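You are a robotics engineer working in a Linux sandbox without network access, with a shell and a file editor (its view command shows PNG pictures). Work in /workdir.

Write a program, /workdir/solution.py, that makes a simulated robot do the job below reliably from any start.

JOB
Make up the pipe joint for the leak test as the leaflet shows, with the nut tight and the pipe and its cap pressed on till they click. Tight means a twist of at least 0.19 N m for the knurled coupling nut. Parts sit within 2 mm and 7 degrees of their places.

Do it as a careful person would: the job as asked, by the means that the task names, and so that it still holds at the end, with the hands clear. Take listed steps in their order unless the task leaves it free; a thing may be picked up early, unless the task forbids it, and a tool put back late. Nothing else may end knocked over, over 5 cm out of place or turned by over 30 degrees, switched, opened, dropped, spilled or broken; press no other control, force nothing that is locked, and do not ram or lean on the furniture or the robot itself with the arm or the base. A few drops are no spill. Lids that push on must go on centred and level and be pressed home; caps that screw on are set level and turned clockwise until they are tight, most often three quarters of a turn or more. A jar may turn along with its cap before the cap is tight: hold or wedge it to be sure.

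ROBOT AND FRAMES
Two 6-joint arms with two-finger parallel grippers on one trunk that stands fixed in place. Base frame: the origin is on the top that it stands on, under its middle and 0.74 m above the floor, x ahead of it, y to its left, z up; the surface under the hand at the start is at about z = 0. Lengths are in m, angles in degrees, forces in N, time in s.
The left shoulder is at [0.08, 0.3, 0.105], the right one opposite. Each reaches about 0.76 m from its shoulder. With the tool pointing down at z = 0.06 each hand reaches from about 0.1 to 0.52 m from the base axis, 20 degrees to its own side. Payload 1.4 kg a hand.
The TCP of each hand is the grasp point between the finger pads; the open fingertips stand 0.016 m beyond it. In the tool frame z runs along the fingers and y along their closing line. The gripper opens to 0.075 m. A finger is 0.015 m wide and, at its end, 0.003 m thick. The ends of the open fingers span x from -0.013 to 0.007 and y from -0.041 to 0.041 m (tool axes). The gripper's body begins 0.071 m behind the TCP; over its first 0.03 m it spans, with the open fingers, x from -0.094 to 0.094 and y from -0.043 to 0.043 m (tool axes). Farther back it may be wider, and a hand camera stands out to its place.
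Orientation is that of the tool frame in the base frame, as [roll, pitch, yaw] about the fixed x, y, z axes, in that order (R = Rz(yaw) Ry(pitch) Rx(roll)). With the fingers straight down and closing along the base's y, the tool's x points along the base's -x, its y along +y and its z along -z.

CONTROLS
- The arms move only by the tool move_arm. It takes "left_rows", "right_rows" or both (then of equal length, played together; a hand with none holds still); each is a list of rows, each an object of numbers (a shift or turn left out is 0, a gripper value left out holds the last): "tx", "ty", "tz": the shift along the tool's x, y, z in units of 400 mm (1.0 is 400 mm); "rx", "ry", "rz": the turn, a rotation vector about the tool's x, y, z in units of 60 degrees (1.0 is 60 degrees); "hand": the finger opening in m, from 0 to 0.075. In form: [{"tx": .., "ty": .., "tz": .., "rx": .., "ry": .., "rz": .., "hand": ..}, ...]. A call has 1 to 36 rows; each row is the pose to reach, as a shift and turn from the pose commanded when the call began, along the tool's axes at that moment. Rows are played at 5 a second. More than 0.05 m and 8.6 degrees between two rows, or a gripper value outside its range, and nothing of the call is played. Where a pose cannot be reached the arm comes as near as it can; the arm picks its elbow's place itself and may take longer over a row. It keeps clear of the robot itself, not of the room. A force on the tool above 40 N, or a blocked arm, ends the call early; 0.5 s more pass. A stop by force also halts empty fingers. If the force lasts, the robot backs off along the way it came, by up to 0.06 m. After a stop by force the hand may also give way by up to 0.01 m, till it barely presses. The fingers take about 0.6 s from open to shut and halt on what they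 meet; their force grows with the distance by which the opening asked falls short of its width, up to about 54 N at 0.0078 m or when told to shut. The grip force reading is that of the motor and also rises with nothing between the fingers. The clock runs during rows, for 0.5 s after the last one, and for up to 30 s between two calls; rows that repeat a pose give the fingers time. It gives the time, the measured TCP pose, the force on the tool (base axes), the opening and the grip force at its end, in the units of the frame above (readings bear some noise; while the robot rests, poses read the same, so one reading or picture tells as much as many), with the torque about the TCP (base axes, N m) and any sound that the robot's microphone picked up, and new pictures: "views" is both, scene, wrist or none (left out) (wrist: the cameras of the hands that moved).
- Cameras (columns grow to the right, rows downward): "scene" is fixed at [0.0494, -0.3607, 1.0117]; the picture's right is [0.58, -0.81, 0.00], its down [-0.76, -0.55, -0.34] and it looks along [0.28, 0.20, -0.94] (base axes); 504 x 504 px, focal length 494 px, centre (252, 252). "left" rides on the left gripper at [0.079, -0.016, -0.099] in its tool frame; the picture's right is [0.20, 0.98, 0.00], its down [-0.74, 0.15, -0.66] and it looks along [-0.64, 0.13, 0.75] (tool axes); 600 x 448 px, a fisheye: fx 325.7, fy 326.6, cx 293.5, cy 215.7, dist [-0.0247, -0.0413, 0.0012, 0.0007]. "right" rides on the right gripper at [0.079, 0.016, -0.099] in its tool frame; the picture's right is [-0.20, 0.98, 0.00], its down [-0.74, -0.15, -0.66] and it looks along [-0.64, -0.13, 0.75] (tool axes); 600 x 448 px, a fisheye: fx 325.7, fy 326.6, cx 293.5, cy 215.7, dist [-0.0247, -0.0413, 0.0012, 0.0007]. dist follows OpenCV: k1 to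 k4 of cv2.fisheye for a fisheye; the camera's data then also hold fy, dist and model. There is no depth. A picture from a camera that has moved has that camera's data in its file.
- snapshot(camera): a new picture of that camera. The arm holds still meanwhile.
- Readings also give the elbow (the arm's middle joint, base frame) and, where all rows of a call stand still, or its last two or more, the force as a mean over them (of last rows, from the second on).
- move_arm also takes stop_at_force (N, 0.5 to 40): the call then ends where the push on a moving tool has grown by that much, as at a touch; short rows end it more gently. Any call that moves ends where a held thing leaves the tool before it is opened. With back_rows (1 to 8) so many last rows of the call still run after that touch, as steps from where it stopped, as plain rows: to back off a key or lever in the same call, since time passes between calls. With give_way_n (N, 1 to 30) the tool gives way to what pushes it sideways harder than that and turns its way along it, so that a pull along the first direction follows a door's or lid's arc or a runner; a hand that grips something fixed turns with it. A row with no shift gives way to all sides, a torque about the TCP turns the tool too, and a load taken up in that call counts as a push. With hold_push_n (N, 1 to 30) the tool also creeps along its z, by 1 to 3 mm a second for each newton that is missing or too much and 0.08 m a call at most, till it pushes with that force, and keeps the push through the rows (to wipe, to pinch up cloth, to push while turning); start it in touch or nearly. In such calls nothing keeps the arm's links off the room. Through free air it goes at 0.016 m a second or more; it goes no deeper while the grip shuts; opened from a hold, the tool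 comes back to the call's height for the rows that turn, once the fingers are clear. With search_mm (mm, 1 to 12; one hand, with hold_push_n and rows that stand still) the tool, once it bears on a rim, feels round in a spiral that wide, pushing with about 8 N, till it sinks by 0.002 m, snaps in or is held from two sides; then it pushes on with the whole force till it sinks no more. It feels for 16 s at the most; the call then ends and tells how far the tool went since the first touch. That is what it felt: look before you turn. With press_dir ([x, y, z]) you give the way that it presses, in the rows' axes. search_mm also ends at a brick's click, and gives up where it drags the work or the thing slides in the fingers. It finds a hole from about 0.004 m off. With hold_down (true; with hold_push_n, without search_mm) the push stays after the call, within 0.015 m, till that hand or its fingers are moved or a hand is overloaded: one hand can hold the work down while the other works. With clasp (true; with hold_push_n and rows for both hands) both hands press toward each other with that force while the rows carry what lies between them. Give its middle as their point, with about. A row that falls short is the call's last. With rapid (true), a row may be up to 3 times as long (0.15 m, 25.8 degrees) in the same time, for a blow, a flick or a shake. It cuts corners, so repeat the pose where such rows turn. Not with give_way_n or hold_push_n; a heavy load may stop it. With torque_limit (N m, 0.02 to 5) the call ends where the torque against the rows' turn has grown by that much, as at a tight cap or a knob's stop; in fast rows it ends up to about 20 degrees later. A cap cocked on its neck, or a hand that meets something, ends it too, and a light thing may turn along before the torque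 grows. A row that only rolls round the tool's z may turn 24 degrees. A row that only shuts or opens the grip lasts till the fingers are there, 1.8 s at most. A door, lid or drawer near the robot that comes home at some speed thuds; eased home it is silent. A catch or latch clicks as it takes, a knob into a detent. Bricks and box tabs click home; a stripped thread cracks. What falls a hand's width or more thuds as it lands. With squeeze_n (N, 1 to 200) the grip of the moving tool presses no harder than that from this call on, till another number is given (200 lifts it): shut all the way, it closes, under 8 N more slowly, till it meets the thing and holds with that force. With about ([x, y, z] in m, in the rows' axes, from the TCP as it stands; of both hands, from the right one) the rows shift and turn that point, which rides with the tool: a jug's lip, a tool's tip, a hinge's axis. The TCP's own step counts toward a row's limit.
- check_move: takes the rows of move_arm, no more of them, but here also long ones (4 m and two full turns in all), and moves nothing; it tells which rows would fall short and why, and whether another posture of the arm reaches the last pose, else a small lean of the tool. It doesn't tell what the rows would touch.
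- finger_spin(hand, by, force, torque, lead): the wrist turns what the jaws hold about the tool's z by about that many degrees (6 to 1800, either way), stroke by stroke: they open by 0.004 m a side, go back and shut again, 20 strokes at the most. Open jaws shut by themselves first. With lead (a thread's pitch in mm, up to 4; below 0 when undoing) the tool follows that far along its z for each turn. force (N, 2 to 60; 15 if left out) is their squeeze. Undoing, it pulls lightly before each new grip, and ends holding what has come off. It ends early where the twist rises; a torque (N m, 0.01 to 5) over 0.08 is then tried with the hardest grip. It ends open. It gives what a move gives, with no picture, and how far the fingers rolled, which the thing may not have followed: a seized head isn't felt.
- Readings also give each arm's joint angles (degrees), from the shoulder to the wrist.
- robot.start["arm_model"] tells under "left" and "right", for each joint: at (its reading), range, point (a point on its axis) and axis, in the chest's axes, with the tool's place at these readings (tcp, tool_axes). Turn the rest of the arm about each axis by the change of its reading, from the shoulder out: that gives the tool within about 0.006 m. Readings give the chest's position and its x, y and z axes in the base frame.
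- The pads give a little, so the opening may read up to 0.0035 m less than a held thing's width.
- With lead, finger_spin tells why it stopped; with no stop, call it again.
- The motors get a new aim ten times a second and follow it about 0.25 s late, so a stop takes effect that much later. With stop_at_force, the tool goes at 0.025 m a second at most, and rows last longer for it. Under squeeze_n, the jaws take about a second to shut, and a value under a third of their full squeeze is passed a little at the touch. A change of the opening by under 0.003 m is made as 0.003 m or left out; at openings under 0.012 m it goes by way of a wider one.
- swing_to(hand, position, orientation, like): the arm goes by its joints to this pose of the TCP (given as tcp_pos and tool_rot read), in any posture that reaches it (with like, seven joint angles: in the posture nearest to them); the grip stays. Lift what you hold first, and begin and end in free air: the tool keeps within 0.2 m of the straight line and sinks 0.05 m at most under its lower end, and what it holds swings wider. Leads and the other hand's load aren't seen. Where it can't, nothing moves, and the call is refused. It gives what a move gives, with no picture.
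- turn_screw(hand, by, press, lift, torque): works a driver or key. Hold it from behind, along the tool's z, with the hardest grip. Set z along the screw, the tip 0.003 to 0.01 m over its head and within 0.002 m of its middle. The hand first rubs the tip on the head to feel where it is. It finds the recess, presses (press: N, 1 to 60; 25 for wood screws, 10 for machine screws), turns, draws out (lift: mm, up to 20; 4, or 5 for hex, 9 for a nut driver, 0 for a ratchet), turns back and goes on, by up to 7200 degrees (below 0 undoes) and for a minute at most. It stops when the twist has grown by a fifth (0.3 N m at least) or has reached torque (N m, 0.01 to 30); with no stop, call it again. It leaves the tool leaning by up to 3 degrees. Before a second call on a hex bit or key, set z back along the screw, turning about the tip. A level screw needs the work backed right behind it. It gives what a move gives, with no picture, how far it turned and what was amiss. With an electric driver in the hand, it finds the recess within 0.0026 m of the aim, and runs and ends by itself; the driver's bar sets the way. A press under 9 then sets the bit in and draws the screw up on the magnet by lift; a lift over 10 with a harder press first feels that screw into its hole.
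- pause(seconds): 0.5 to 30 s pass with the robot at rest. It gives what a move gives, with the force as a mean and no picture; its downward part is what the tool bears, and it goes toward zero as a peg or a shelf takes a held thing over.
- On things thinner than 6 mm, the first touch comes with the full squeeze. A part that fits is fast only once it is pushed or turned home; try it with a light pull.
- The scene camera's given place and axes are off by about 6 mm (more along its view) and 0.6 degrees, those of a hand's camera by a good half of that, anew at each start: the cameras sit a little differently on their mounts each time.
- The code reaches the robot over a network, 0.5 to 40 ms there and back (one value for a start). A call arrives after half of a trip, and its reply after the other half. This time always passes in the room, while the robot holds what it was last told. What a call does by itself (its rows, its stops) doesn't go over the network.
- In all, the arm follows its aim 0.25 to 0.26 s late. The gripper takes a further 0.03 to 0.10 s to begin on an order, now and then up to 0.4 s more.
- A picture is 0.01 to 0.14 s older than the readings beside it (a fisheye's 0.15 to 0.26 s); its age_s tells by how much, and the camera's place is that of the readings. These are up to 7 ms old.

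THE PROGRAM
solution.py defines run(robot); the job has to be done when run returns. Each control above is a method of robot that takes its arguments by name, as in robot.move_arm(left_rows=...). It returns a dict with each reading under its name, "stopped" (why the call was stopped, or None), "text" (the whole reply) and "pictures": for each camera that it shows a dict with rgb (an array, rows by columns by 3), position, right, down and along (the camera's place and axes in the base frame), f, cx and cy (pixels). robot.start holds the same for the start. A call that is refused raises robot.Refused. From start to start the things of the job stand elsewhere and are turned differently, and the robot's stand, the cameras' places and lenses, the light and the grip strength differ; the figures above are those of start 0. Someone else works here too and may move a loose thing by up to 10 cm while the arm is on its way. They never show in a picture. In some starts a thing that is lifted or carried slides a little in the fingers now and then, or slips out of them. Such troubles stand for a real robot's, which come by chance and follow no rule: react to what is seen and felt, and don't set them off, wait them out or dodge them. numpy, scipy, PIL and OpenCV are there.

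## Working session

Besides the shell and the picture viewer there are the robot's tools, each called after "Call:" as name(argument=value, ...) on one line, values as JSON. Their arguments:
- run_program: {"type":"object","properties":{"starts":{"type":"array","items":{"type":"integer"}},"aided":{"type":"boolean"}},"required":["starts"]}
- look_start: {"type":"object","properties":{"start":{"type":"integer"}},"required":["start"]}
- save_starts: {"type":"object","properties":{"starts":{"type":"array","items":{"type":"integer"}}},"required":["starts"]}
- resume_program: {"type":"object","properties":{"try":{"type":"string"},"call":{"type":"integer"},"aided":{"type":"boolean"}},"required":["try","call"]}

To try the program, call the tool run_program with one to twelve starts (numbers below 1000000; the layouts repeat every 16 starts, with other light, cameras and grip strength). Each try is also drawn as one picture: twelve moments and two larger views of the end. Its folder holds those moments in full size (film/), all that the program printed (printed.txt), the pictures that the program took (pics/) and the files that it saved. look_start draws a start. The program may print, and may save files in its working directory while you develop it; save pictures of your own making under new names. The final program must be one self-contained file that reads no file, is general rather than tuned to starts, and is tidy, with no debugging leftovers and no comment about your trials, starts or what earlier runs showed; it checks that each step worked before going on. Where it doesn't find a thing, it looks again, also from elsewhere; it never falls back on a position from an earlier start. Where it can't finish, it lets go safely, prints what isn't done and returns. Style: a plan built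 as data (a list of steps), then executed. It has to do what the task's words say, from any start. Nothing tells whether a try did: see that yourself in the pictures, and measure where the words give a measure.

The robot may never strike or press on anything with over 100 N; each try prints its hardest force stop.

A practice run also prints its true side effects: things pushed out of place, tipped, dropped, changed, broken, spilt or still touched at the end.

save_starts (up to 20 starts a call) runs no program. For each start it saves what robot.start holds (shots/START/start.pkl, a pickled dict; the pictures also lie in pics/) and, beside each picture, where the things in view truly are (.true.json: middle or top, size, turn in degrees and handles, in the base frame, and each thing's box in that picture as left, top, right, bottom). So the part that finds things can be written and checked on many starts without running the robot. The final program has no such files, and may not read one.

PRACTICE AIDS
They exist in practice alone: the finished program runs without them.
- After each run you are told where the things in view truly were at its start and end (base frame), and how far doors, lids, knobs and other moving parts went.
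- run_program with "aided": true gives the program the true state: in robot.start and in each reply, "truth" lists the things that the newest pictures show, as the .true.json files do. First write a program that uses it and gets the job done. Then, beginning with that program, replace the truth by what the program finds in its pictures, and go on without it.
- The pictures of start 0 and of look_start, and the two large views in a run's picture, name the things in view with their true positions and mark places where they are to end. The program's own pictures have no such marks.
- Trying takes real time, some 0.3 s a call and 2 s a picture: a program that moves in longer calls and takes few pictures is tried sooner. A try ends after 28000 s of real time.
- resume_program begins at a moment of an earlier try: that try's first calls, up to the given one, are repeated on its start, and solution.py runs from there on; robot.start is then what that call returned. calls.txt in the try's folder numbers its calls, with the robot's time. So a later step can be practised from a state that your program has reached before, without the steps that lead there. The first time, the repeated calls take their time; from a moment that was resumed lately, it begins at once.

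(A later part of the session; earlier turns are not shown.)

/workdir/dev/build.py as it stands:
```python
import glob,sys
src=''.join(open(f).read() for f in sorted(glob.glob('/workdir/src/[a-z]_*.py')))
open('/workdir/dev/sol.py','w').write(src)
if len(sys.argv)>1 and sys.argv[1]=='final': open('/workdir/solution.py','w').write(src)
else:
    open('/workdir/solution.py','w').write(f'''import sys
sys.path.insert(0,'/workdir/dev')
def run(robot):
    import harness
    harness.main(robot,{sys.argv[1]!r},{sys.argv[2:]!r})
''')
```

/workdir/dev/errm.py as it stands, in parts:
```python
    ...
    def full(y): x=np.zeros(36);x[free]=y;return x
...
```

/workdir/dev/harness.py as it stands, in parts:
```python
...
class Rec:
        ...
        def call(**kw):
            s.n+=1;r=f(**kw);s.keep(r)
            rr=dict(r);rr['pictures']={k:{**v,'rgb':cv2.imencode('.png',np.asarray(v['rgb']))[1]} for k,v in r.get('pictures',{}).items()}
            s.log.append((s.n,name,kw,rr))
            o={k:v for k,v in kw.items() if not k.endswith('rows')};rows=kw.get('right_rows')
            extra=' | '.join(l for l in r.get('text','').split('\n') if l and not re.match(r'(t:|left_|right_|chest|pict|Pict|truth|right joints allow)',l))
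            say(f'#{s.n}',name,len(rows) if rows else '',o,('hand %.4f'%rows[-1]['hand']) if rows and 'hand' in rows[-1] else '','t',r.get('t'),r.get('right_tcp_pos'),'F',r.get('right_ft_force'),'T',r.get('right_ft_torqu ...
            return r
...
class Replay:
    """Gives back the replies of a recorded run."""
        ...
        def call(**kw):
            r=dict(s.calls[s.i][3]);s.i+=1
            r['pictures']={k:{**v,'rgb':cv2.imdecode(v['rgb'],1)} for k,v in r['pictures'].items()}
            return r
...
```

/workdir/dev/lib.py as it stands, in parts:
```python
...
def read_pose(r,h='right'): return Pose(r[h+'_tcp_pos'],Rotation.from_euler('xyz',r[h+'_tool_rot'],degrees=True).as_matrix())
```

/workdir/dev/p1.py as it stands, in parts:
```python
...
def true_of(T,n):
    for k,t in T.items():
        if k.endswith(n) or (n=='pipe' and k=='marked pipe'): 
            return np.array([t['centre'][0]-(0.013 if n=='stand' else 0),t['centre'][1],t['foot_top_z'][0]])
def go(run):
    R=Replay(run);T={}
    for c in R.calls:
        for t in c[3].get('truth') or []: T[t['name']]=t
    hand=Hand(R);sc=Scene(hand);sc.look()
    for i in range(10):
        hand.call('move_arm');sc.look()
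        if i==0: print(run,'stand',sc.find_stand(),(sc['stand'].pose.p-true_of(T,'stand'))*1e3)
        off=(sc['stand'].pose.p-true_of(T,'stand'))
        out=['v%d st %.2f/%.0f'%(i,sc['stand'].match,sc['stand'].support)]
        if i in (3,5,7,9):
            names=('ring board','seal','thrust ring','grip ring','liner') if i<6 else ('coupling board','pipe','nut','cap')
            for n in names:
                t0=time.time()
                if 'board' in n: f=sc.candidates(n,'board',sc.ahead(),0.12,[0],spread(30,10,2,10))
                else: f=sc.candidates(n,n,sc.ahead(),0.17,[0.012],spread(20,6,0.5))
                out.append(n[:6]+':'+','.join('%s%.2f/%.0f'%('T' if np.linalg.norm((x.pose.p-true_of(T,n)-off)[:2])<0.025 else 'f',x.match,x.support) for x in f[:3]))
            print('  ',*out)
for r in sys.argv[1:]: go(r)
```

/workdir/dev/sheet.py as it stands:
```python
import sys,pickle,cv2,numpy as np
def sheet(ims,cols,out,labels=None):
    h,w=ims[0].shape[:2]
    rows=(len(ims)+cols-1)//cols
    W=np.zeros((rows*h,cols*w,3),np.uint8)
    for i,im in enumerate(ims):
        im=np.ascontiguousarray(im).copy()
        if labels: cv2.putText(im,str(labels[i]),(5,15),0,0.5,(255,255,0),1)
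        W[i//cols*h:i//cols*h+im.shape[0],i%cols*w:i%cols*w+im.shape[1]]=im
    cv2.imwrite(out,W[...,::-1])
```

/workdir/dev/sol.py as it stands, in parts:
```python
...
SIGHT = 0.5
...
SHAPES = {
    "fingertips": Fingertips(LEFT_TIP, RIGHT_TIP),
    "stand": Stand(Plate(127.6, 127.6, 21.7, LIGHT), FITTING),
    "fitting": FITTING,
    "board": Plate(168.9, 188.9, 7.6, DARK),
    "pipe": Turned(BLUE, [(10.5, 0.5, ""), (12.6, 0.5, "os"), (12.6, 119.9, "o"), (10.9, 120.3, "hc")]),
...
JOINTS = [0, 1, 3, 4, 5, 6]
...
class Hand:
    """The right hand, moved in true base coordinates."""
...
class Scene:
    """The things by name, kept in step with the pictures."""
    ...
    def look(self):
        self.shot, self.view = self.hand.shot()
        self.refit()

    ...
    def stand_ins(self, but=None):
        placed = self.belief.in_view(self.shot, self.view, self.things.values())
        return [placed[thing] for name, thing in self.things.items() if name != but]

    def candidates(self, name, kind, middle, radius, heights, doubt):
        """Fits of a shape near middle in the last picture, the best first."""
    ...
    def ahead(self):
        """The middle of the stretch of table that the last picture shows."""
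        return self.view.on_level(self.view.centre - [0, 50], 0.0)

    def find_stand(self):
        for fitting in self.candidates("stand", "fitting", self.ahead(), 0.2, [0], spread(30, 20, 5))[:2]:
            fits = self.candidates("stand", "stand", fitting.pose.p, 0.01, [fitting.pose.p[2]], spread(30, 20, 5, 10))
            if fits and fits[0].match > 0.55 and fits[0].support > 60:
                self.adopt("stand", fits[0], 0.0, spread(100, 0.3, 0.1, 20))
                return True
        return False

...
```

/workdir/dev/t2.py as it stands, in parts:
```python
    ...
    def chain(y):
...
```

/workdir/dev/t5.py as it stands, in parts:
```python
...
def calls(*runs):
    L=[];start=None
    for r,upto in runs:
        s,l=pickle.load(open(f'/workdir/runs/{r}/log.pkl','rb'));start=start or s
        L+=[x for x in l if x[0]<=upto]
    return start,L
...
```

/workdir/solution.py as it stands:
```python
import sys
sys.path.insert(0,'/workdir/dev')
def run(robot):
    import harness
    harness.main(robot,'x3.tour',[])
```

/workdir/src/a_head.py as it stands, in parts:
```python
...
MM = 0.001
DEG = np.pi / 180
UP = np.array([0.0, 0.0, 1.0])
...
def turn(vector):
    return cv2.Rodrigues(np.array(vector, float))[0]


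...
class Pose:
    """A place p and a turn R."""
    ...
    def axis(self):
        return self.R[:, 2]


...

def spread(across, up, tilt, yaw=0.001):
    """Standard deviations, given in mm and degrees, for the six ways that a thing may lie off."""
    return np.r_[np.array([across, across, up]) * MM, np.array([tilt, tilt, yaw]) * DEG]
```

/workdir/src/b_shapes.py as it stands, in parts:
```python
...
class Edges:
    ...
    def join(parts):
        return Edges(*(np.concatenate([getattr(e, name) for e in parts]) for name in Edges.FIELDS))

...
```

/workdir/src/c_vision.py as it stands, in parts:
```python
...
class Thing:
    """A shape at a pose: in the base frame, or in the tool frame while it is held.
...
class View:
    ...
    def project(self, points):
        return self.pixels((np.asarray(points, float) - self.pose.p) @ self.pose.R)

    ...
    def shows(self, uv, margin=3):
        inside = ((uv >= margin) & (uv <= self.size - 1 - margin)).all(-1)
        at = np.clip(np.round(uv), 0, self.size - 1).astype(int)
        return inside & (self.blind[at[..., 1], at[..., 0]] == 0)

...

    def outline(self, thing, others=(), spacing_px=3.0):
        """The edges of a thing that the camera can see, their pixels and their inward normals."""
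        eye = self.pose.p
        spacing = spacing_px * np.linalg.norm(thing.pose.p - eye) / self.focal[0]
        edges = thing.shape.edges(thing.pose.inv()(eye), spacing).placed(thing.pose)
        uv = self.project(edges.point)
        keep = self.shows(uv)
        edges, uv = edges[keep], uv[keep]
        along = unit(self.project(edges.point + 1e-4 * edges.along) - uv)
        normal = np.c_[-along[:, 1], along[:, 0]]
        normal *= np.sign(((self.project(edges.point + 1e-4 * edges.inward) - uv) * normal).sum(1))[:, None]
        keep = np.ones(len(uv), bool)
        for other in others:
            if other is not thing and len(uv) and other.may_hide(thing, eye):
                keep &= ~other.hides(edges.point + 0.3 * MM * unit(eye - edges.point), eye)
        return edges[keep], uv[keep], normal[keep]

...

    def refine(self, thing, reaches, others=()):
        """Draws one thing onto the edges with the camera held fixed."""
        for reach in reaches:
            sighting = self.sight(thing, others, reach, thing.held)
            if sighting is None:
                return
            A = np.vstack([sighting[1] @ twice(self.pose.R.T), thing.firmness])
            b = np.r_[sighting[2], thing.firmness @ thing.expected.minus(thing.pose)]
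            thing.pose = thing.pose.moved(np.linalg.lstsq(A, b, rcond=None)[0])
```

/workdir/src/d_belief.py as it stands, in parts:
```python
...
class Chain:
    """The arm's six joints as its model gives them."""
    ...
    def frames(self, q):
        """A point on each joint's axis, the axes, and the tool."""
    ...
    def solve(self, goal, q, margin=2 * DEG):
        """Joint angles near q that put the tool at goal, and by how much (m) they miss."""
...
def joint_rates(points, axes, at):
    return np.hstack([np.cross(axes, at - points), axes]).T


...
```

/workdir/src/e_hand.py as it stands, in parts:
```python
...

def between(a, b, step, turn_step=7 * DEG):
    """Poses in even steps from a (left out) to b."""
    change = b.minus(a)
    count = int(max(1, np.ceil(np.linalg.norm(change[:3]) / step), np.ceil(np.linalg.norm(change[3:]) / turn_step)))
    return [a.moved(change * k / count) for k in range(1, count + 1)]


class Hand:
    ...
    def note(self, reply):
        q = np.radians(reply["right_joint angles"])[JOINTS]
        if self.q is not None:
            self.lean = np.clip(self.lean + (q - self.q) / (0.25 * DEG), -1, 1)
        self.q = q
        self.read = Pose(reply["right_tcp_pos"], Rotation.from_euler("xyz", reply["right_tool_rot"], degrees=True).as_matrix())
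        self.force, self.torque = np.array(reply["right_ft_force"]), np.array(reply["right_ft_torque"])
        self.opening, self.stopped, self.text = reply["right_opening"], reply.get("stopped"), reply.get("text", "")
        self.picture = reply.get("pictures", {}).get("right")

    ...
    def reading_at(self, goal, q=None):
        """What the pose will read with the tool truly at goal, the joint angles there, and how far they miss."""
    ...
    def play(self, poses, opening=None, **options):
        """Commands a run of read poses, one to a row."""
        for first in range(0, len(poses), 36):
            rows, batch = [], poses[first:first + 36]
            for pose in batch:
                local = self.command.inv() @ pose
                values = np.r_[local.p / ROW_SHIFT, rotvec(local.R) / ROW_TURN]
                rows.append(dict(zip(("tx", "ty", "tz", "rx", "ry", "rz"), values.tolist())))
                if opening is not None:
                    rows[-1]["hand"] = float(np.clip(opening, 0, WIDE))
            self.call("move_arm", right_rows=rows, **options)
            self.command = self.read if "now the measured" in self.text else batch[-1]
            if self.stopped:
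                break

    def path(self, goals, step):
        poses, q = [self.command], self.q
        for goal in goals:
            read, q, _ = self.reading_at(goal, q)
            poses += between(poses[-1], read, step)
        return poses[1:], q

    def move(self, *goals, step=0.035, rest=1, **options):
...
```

```bash
cd /workdir/src; python - <<'EOF'
s=open('e_hand.py').read()
s=s.replace('''def between(a, b, step, turn_step=7 * DEG):''','''def between(a, b, step, turn_step=6 * DEG):''')
s=s.replace('''            self.command = self.read if "now the measured" in self.text else batch[-1]
            if self.stopped:
                break

    def path(self, goals, step):
        poses, q = [self.command], self.q
        for goal in goals:
            read, q, _ = self.reading_at(goal, q)
            poses += between(poses[-1], read, step)
        return poses[1:], q
''','''            self.command = self.read if self.stopped else batch[-1]
            if self.stopped:
                break

    def path(self, goals, step):
        """Read poses along straight lines through true poses, each as near as the joints allow."""
        poses, q, corner = [], self.q, self.command
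        for goal in goals:
            line = between(corner, self.reading_at(goal, q)[0], step)
            corner = line[-1]
            for pose in line:
                q, miss = self.chain.solve(pose, q)
                poses.append(pose if miss < 0.1 * MM else self.chain.frames(q)[2])
        return poses, q
''')
s=s.replace('''        self.opening, self.stopped, self.text = reply["right_opening"], reply.get("stopped"), reply.get("text", "")
''','''        self.opening, self.text = reply["right_opening"], reply.get("text", "")
        self.stopped = reply.get("stopped") or "out of reach" in self.text
        self.sounds += " ".join(line for line in self.text.splitlines() if line.startswith("heard"))
''')
open('e_hand.py','w').write(s)
s=open('c_vision.py').read()
s=s.replace('''    def outline(self, thing, others=(), spacing_px=3.0):''','''    def tone(self, pose, radius, height):
        """The middling brightness along a circle about a pose's axis."""
        uv = self.project(pose(circle(radius, height, 48)))
        uv = np.round(uv[self.shows(uv)]).astype(int)
        return float(np.median(self.colour[uv[:, 1], uv[:, 0]].mean(1))) if len(uv) else 1.0

    def outline(self, thing, others=(), spacing_px=3.0):''')
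s=s.replace('''    def refine(self, thing, reaches, others=()):''','''    def dark_plate(self, plate, middle, radius):
        """The pose near middle at which a plate best covers what is dark, with light table around it."""
        self.blind = self.rim | self.hand
        cell = 0.005
        steps = cell * np.arange(-round(radius / cell), round(radius / cell) + 1)
        ground = np.stack(np.meshgrid(steps + middle[0], steps + middle[1], plate.height), -1)[:, :, 0]
        uv = self.project(ground)
        at = np.clip(np.round(uv), 0, self.size - 1).astype(int)
        light = cv2.blur(self.colour.mean(2), (3, 3))[at[..., 1], at[..., 0]]
        shown = self.shows(uv) & (np.linalg.norm(ground - self.pose.p, axis=-1) < SIGHT)
        if not shown.any():
            return None
        dark = shown * np.clip((0.78 - light / np.percentile(light[shown], 70)) / 0.08, -1, 1)
        patch = np.stack(np.meshgrid(*[cell * np.arange(-32, 33)] * 2), -1)
        scores = []
        for R in (turn(yaw * DEG * UP) for yaw in range(0, 180, 4)):
            outside = (np.abs(patch @ R[:2, :2]) - plate.half).max(-1)
            kernel = (outside < 0) - 2.0 * ((outside > 0) & (outside < 0.025))
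            score = cv2.filter2D(dark, -1, kernel, borderType=cv2.BORDER_CONSTANT)
            scores.append((score.max(), Pose(ground.reshape(-1, 3)[score.argmax()] * [1, 1, 0], R)))
        return max(scores, key=lambda entry: entry[0])[1]

    def refine(self, thing, reaches, others=()):''')
open('c_vision.py','w').write(s)
s=open('a_head.py').read()
s=s.replace('''def spread(''','''def circle(radius, height, count):
    phi = np.linspace(0, 2 * np.pi, count, endpoint=False)
    return np.c_[radius * np.cos(phi), radius * np.sin(phi), np.full(count, height)]


def spread(''')
open('a_head.py','w').write(s)
EOF
grep -n "heard" ../runs/007_start0/log.txt | cut -c1-250; cd ../dev; python build.py x3.tour; python - <<'EOF'
s=open('p1.py').read()
s=s.replace("if i==0: print(run,'stand',sc.find_stand(),(sc['stand'].pose.p-true_of(T,'stand'))*1e3)","if 'stand' not in sc.things: print(run,'stand',sc.find_stand())\n        if 'stand' not in sc.things: continue")
s=s.replace("if i in (3,5,7,9):","if i in (2,3,4,5,6,7,8,9):").replace("('ring board','seal','thrust ring','grip ring','liner') if i<6 else ('coupling board','pipe','nut','cap')","('ring board','thrust ring') if i<6 else ('coupling board','cap')")
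s=s.replace("f=sc.candidates(n,'board',sc.ahead(),0.12,[0],spread(30,10,2,10))","f=[Thing('board',sc.view.dark_plate(SHAPES['board'],sc.ahead(),0.25),spread(30,10,2,10))];sc.view.refine(f[0],(14,10,7,5,3,2,2),sc.stand_ins())")
s=s.replace("x.match,x.support) for x in f[:3]","x.match,x.support)+(' d%.2f'%(sc.view.tone(x.pose,.015,.012)/sc.view.tone(x.pose,.028,0)) if 'thr' in n else '') for x in f[:3]")
open('p1.py','w').write(s)
EOF
time python p1.py 021_start16 021_start17 021_start22 021_start24 021_start25
```

```text
6:#32 move_arm 6 {'views': 'wrist'}  t 62.1 [0.37, -0.199, 0.141] F [-4.6, -2.2, 16.9] T [0.08, 0.17, 0.04] o 0.0239 53.4 heard: snap
021_start16 stand True
   v2 st 0.76/133 ring b:T1.00/70 thrust:f0.70/44 d0.80,T0.70/37 d0.67,f0.39/13 d1.01
   v3 st 0.72/90 ring b:T1.00/83 thrust:f0.75/50 d0.78,T0.76/44 d0.58,f0.46/23 d1.18
   v4 st 0.79/11 ring b:T1.00/92 thrust:f0.76/54 d0.84,T0.75/47 d0.59,f0.46/24 d1.49
   v5 st 0.73/22 ring b:T0.99/107 thrust:T0.82/58 d0.58,f0.63/54 d0.79,f0.44/27 d1.08
   v6 st 0.76/107 coupli:T0.96/77 cap:f0.77/38,f0.40/37,f0.35/23
   v7 st 0.78/42 coupli:T0.93/77 cap:T0.94/64,f0.44/44,f0.32/23
   v8 st 0.00/0 coupli:T0.91/63 cap:T0.95/71,f0.51/31,f0.37/40
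   v9 st 0.74/52 coupli:T0.94/96 cap:T0.94/82,f0.64/14,f0.38/40
021_start17 stand True
   v2 st 0.77/135 ring b:T1.00/62 thrust:f0.73/41 d0.82,f0.37/20 d0.71,f0.00/0 d0.24
   v3 st 0.73/91 ring b:T1.00/71 thrust:f0.71/46 d0.82,T0.67/28 d0.87,f0.43/23 d1.09
   v4 st 0.89/20 ring b:T1.00/91 thrust:T0.64/41 d0.77,f0.54/39 d0.79,f0.42/25 d1.08
   v5 st 0.82/39 ring b:T0.99/103 thrust:T0.71/27 d0.82,f0.51/42 d0.79,f0.42/27 d0.74
   v6 st 0.80/94 coupli:T0.96/79 cap:f0.46/30,f0.39/38,f0.38/34
   v7 st 0.80/76 coupli:T0.96/82 cap:T0.84/70,f0.38/36,f0.34/34
   v8 st 0.93/16 coupli:T0.97/65 cap:T0.92/83,f0.39/42,f0.38/25
   v9 st 0.78/76 coupli:T0.98/92 cap:T0.89/80,f0.55/27,f0.32/34
021_start22 stand True
   v2 st 0.81/128 ring b:T0.99/77 thrust:f0.78/51 d0.77,f0.53/27 d0.91,f0.53/26 d0.83
   v3 st 0.74/39 ring b:T1.00/94 thrust:f0.78/53 d0.80,T0.58/35 d0.69,f0.44/26 d0.87
   v4 st 0.00/0 ring b:T1.00/106 thrust:T0.65/45 d0.62,f0.55/41 d0.83,f0.40/24 d1.01
   v5 st 0.78/12 ring b:T0.99/103 thrust:f0.69/63 d0.82,T0.52/41 d1.05,f0.45/32 d0.80
   v6 st 0.75/101 coupli:T0.94/88 cap:T0.95/74,f0.40/38,f0.35/24
   v7 st 0.67/12 coupli:T0.89/64 cap:T0.93/77,f0.43/42,T0.38/32
   v8 st 0.00/0 coupli:T0.92/65 cap:T0.96/86,T0.96/86,f0.49/31
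   v9 st 0.57/8 coupli:T0.88/61 cap:T0.94/86,f0.69/20,f0.27/20
021_start24 stand True
   v2 st 0.77/126 ring b:f0.95/58 thrust:f0.60/30 d0.70,f0.55/26 d0.58,f0.52/24 d0.50
   v3 st 0.82/134 ring b:T1.00/63 thrust:f0.61/24 d0.64,f0.47/29 d0.89,f0.40/24 d0.87
   v4 st 0.84/127 ring b:f0.78/70 thrust:f0.42/28 d0.99,f0.43/24 d0.94,f0.36/16 d0.38
   v5 st 0.94/77 ring b:f0.50/43 thrust:f0.51/21 d1.54,f0.41/27 d0.95,f0.39/23 d1.00
   v6 st 0.76/26 coupli:T0.95/70 cap:T0.91/81,f0.32/31,f0.33/21
   v7 st 0.00/0 coupli:T0.98/82 cap:T0.81/70,f0.31/31,f0.34/22
   v8 st 0.00/0 coupli:T0.97/59 cap:T0.88/83,f0.32/21,f0.25/17
   v9 st 0.00/0 coupli:T1.00/86 cap:T0.95/93,T0.49/47,f0.34/23
021_start25 stand True
   v2 st 0.87/143 ring b:f0.83/68 thrust:f0.64/33 d0.75,f0.46/25 d0.98,f0.34/16 d0.97
   v3 st 0.83/156 ring b:T0.99/75 thrust:f0.48/23 d0.79,f0.46/24 d0.88,f0.00/0 d0.22
   v4 st 0.87/154 ring b:T0.99/87 thrust:f0.48/28 d0.95,f0.41/21 d0.91,f0.41/19 d0.73
   v5 st 0.81/165 ring b:T0.94/48 thrust:f0.57/28 d0.91,f0.51/32 d0.65,f0.45/32 d0.77
   v6 st 0.82/55 coupli:T0.89/63 cap:T0.94/71,f0.68/32,f0.36/25
   v7 st 0.00/0 coupli:T0.85/50 cap:T0.96/68,T0.34/26,f0.22/22
   v8 st 0.00/0 coupli:T0.74/42 cap:f0.44/31,f0.40/27,T0.26/21
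   v9 st 0.00/0 coupli:T0.92/59 cap:T0.98/41,T0.58/31,f0.39/38
real	0m19.189s
user	0m17.940s
sys	0m0.325s
```

```bash
cd /workdir/dev; cat > p3.py <<'EOF'
import sys
from harness import *
from sheet import sheet
from p1 import true_of
ims=[]
for run in sys.argv[1:]:
    R=Replay(run);T={}
    for c in R.calls:
        for t in c[3].get('truth') or []: T[t['name']]=t
    hand=Hand(R);sc=Scene(hand);sc.look()
    for i in range(6):
        hand.call('move_arm');sc.look()
        if 'stand' not in sc.things: sc.find_stand()
        if i in (3,4,5):
            off=sc['stand'].pose.p-true_of(T,'stand');p=true_of(T,'thrust ring')+off
            u,v=sc.view.project(p+[0,0,.006]).astype(int)
            im=(255*(sc.view.rgb[v-45:v+45,u-45:u+45]/255.)**.7).astype(np.uint8)
            ims.append(cv2.resize(im,None,fx=4,fy=4,interpolation=cv2.INTER_CUBIC))
sheet(ims,5,'/workdir/pics/o.png')
EOF
sed -i 's/^for r in sys.argv\[1:\]: go(r)/if __name__=="__main__":\n    for r in sys.argv[1:]: go(r)/' p1.py; python p3.py 021_start16 021_start17 021_start22
```

```text
(no output)
```

View /workdir/pics/o.png

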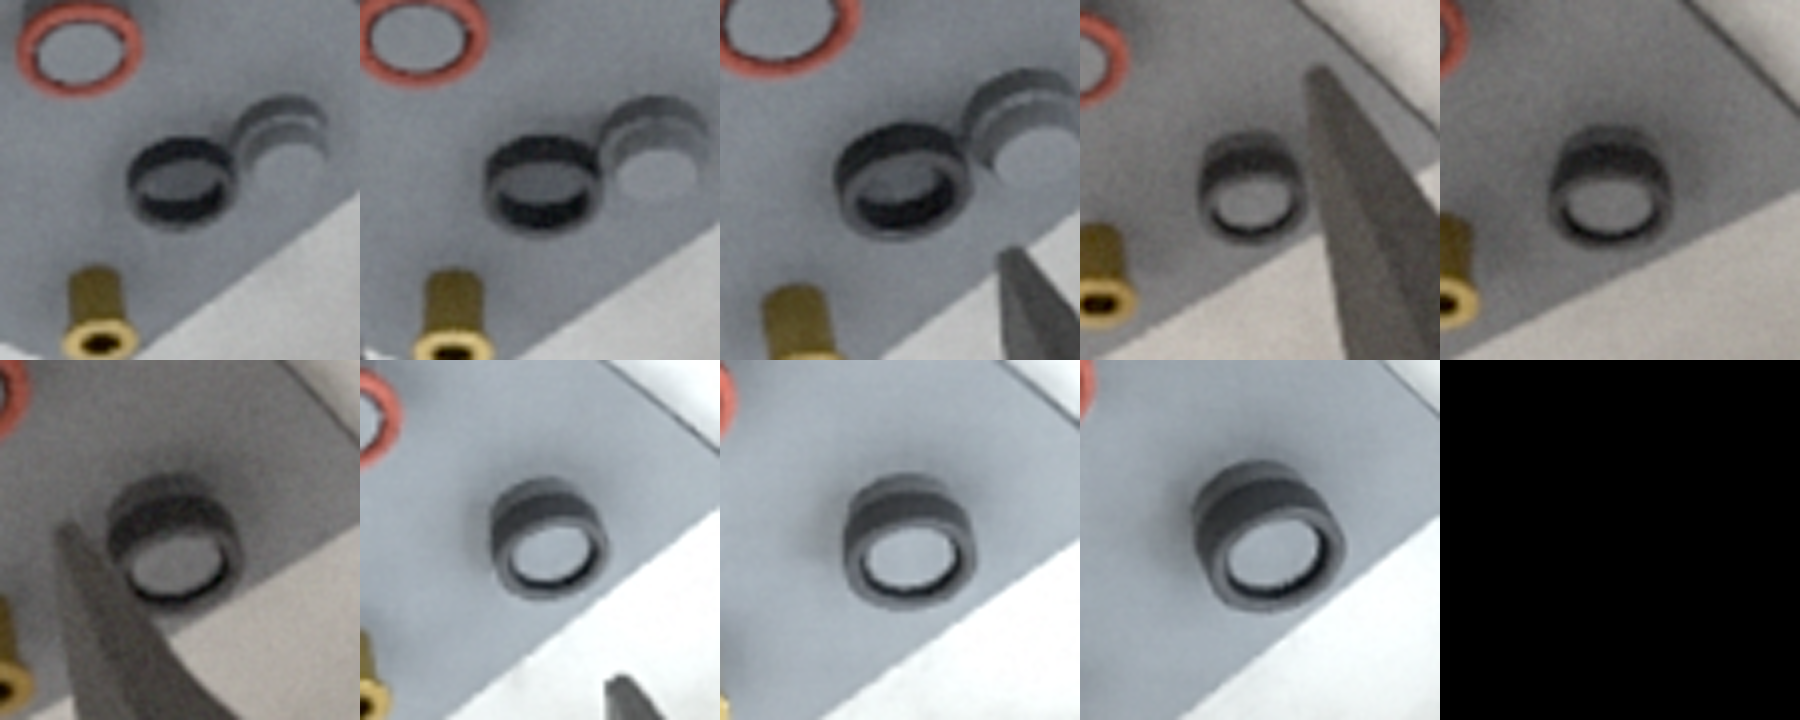

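```bash
cd /workdir/dev; sed -i 's/sc.view.tone(x.pose,.015,.012)/sc.view.tone(x.pose,.0168,.006)/' p1.py; sed -i 's/"""The middling brightness along a circle about a pose.s axis."""/"""The brightness of the darker part of a circle about a pose'"'"'s axis."""/; s/return float(np.median(self.colour\[uv\[:, 1\], uv\[:, 0\]\].mean(1))) if len(uv) else 1.0/return float(np.percentile(self.colour[uv[:, 1], uv[:, 0]].mean(1), 30)) if len(uv) else 1.0/' ../src/c_vision.py; sed -i 's/sc.view.tone(x.pose,.028,0)/sc.view.tone(x.pose,.035,0)/' p1.py; python build.py x3.tour; python p1.py 021_start16 021_start17 021_start22 | grep -o "thrust.*"
```

```text
thrust:f0.70/44 d0.54,T0.70/37 d0.16,f0.39/13 d0.82
thrust:f0.75/50 d0.52,T0.76/44 d0.15,f0.46/23 d0.93
thrust:f0.76/54 d0.56,T0.75/47 d0.13,f0.46/24 d1.00
thrust:T0.82/58 d0.14,f0.63/54 d0.50,f0.44/27 d0.69
thrust:f0.73/41 d0.61,f0.37/20 d0.68,f0.00/0 d0.15
thrust:f0.71/46 d0.54,T0.67/28 d0.22,f0.43/23 d1.30
thrust:T0.64/41 d0.19,f0.54/39 d0.54,f0.42/25 d1.41
thrust:T0.71/27 d0.23,f0.51/42 d0.53,f0.42/27 d0.64
thrust:f0.78/51 d0.52,f0.53/27 d0.87,f0.53/26 d0.47
thrust:f0.78/53 d0.49,T0.58/35 d0.24,f0.44/26 d0.62
thrust:T0.65/45 d0.23,f0.55/41 d0.53,f0.40/24 d0.99
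thrust:f0.69/63 d0.45,T0.52/41 d0.30,f0.45/32 d0.53
```

```bash
cd /workdir/dev; cat t5.py | head -12; python - <<'EOF'
from harness import *
import t5
st,L=t5.calls(('006_start0',28),('007_start0',39))
ch=Chain(st['arm_model']['right'],np.array(st['chest position']))
cmd=t5.read_pose(st)
for n,name,kw,r in L:
    if name!='move_arm': continue
    row=kw['right_rows'][-1];cmd=cmd@Pose(np.array([row.get(k,0) for k in('tx','ty','tz')])*.4,turn(np.radians(60)*np.array([row.get(k,0) for k in('rx','ry','rz')])))
    if n<26: continue
    q=np.radians(r['right_joint angles'])[JOINTS];qc,_=ch.solve(cmd,q,0);p,a,t=ch.frames(q)
    tau=joint_rates(p,a,t.p).T@np.r_[r['right_ft_force'],r['right_ft_torque']]
    print(n,r['right_ft_force'],'dq',(q-qc)/DEG,'tau',tau,'k',np.round(tau/(q-qc)))
EOF
```

```text
from lib import *
def calls(*runs):
    L=[];start=None
    for r,upto in runs:
        s,l=pickle.load(open(f'/workdir/runs/{r}/log.pkl','rb'));start=start or s
        L+=[x for x in l if x[0]<=upto]
    return start,L
def lags(s,L):
    C=Chain(s['arm_model']['right'],np.array(s['chest position']));cmd=read_pose(s);qp=np.radians(s['right_joint angles'])[JOINTS]
    for n,name,kw,r in L:
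        if 'right_joint angles' not in r: continue
        M=read_pose(r);q=np.radians(r['right_joint angles'])[JOINTS]
26 [2.6, 1.6, 2.0] dq [ 0.04  0.15 -0.32  0.03  0.04  0.07] tau [ 0.23 -0.43 -1.23 -0.79 -0.12  0.04] k [  365.  -163.   223. -1475.  -150.    30.]
27 [0.8, -0.1, 2.2] dq [-0.04  0.14 -0.91  0.42 -0.27  0.1 ] tau [-0.08 -0.57 -0.78 -0.24  0.03 -0.04] k [ 132. -229.   49.  -32.   -7.  -21.]
28 [-0.1, 0.2, 7.8] dq [-0.19 -1.43 -1.28  0.16 -0.45  0.14] tau [ 0.07 -2.19 -2.31 -0.34 -0.08  0.03] k [ -21.   87.  103. -119.   11.   13.]
29 [-0.7, 0.8, 7.2] dq [-0.09 -1.43 -1.28  0.16 -0.35  0.14] tau [ 0.32 -2.03 -2.04 -0.22 -0.17  0.05] k [-198.   81.   91.  -76.   28.   19.]
30 [-0.4, 0.3, 12.5] dq [-0.09 -1.79 -2.54  1.18 -0.35  0.05] tau [ 0.14 -3.49 -3.65 -0.5  -0.07  0.01] k [-93. 112.  82. -24.  11.   9.]
31 [-2.9, -1.0, 15.2] dq [-0.08 -3.08 -2.66  1.2  -0.44  0.05] tau [-0.05 -4.39 -3.96 -0.11  0.04  0.02] k [32. 82. 85. -5. -5. 21.]
32 [-4.6, -2.2, 16.9] dq [-0.08 -3.69 -3.27  1.41 -0.44  0.15] tau [-0.18 -5.22 -4.35 -0.07 -0.   -0.01] k [129.  81.  76.  -3.   0.  -2.]
33 [-5.7, -1.9, 20.2] dq [-0.07 -4.12 -3.76  1.83 -0.44  0.16] tau [-0.   -6.2  -5.21 -0.12 -0.04  0.02] k [ 2. 86. 79. -4.  5.  7.]
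34 [-9.0, -3.2, 24.0] dq [-0.07 -5.09 -4.32  2.36 -0.44  0.16] tau [-0.06 -7.6  -5.89  0.15 -0.04  0.03] k [53. 85. 78.  4.  5.  9.]
35 [-10.4, -2.2, 26.5] dq [-0.16 -5.79 -4.96  3.2  -0.43  0.16] tau [ 0.35 -8.28 -6.46  0.18 -0.27  0.12] k [-126.   82.   75.    3.   36.   43.]
36 [-12.2, -3.2, 30.2] dq [-0.15 -6.53 -5.67  4.05 -0.43  0.17] tau [ 0.24 -9.42 -7.29  0.25 -0.22  0.09] k [-91.  83.  74.   4.  29.  32.]
37 [-2.9, -1.8, 4.7] dq [-0.06 -1.64 -0.64 -0.24 -0.42  0.14] tau [-0.22 -1.68 -0.88  0.33  0.04 -0.04] k [195.  59.  79. -79.  -6. -17.]
38 [-1.2, -1.0, -1.2] dq [-0.06 -0.04 -0.04 -0.14 -0.12 -0.16] tau [-0.18  0.32  0.72  0.41  0.1  -0.04] k [  162.  -434. -1021.  -168.   -47.    13.]
39 [0.5, -0.8, -0.8] dq [-0.18 -0.19  0.58  0.03  0.13 -0.45] tau [-0.29  0.2   0.15 -0.06  0.17 -0.01] k [ 94. -59.  15. -94.  74.   2.]
```

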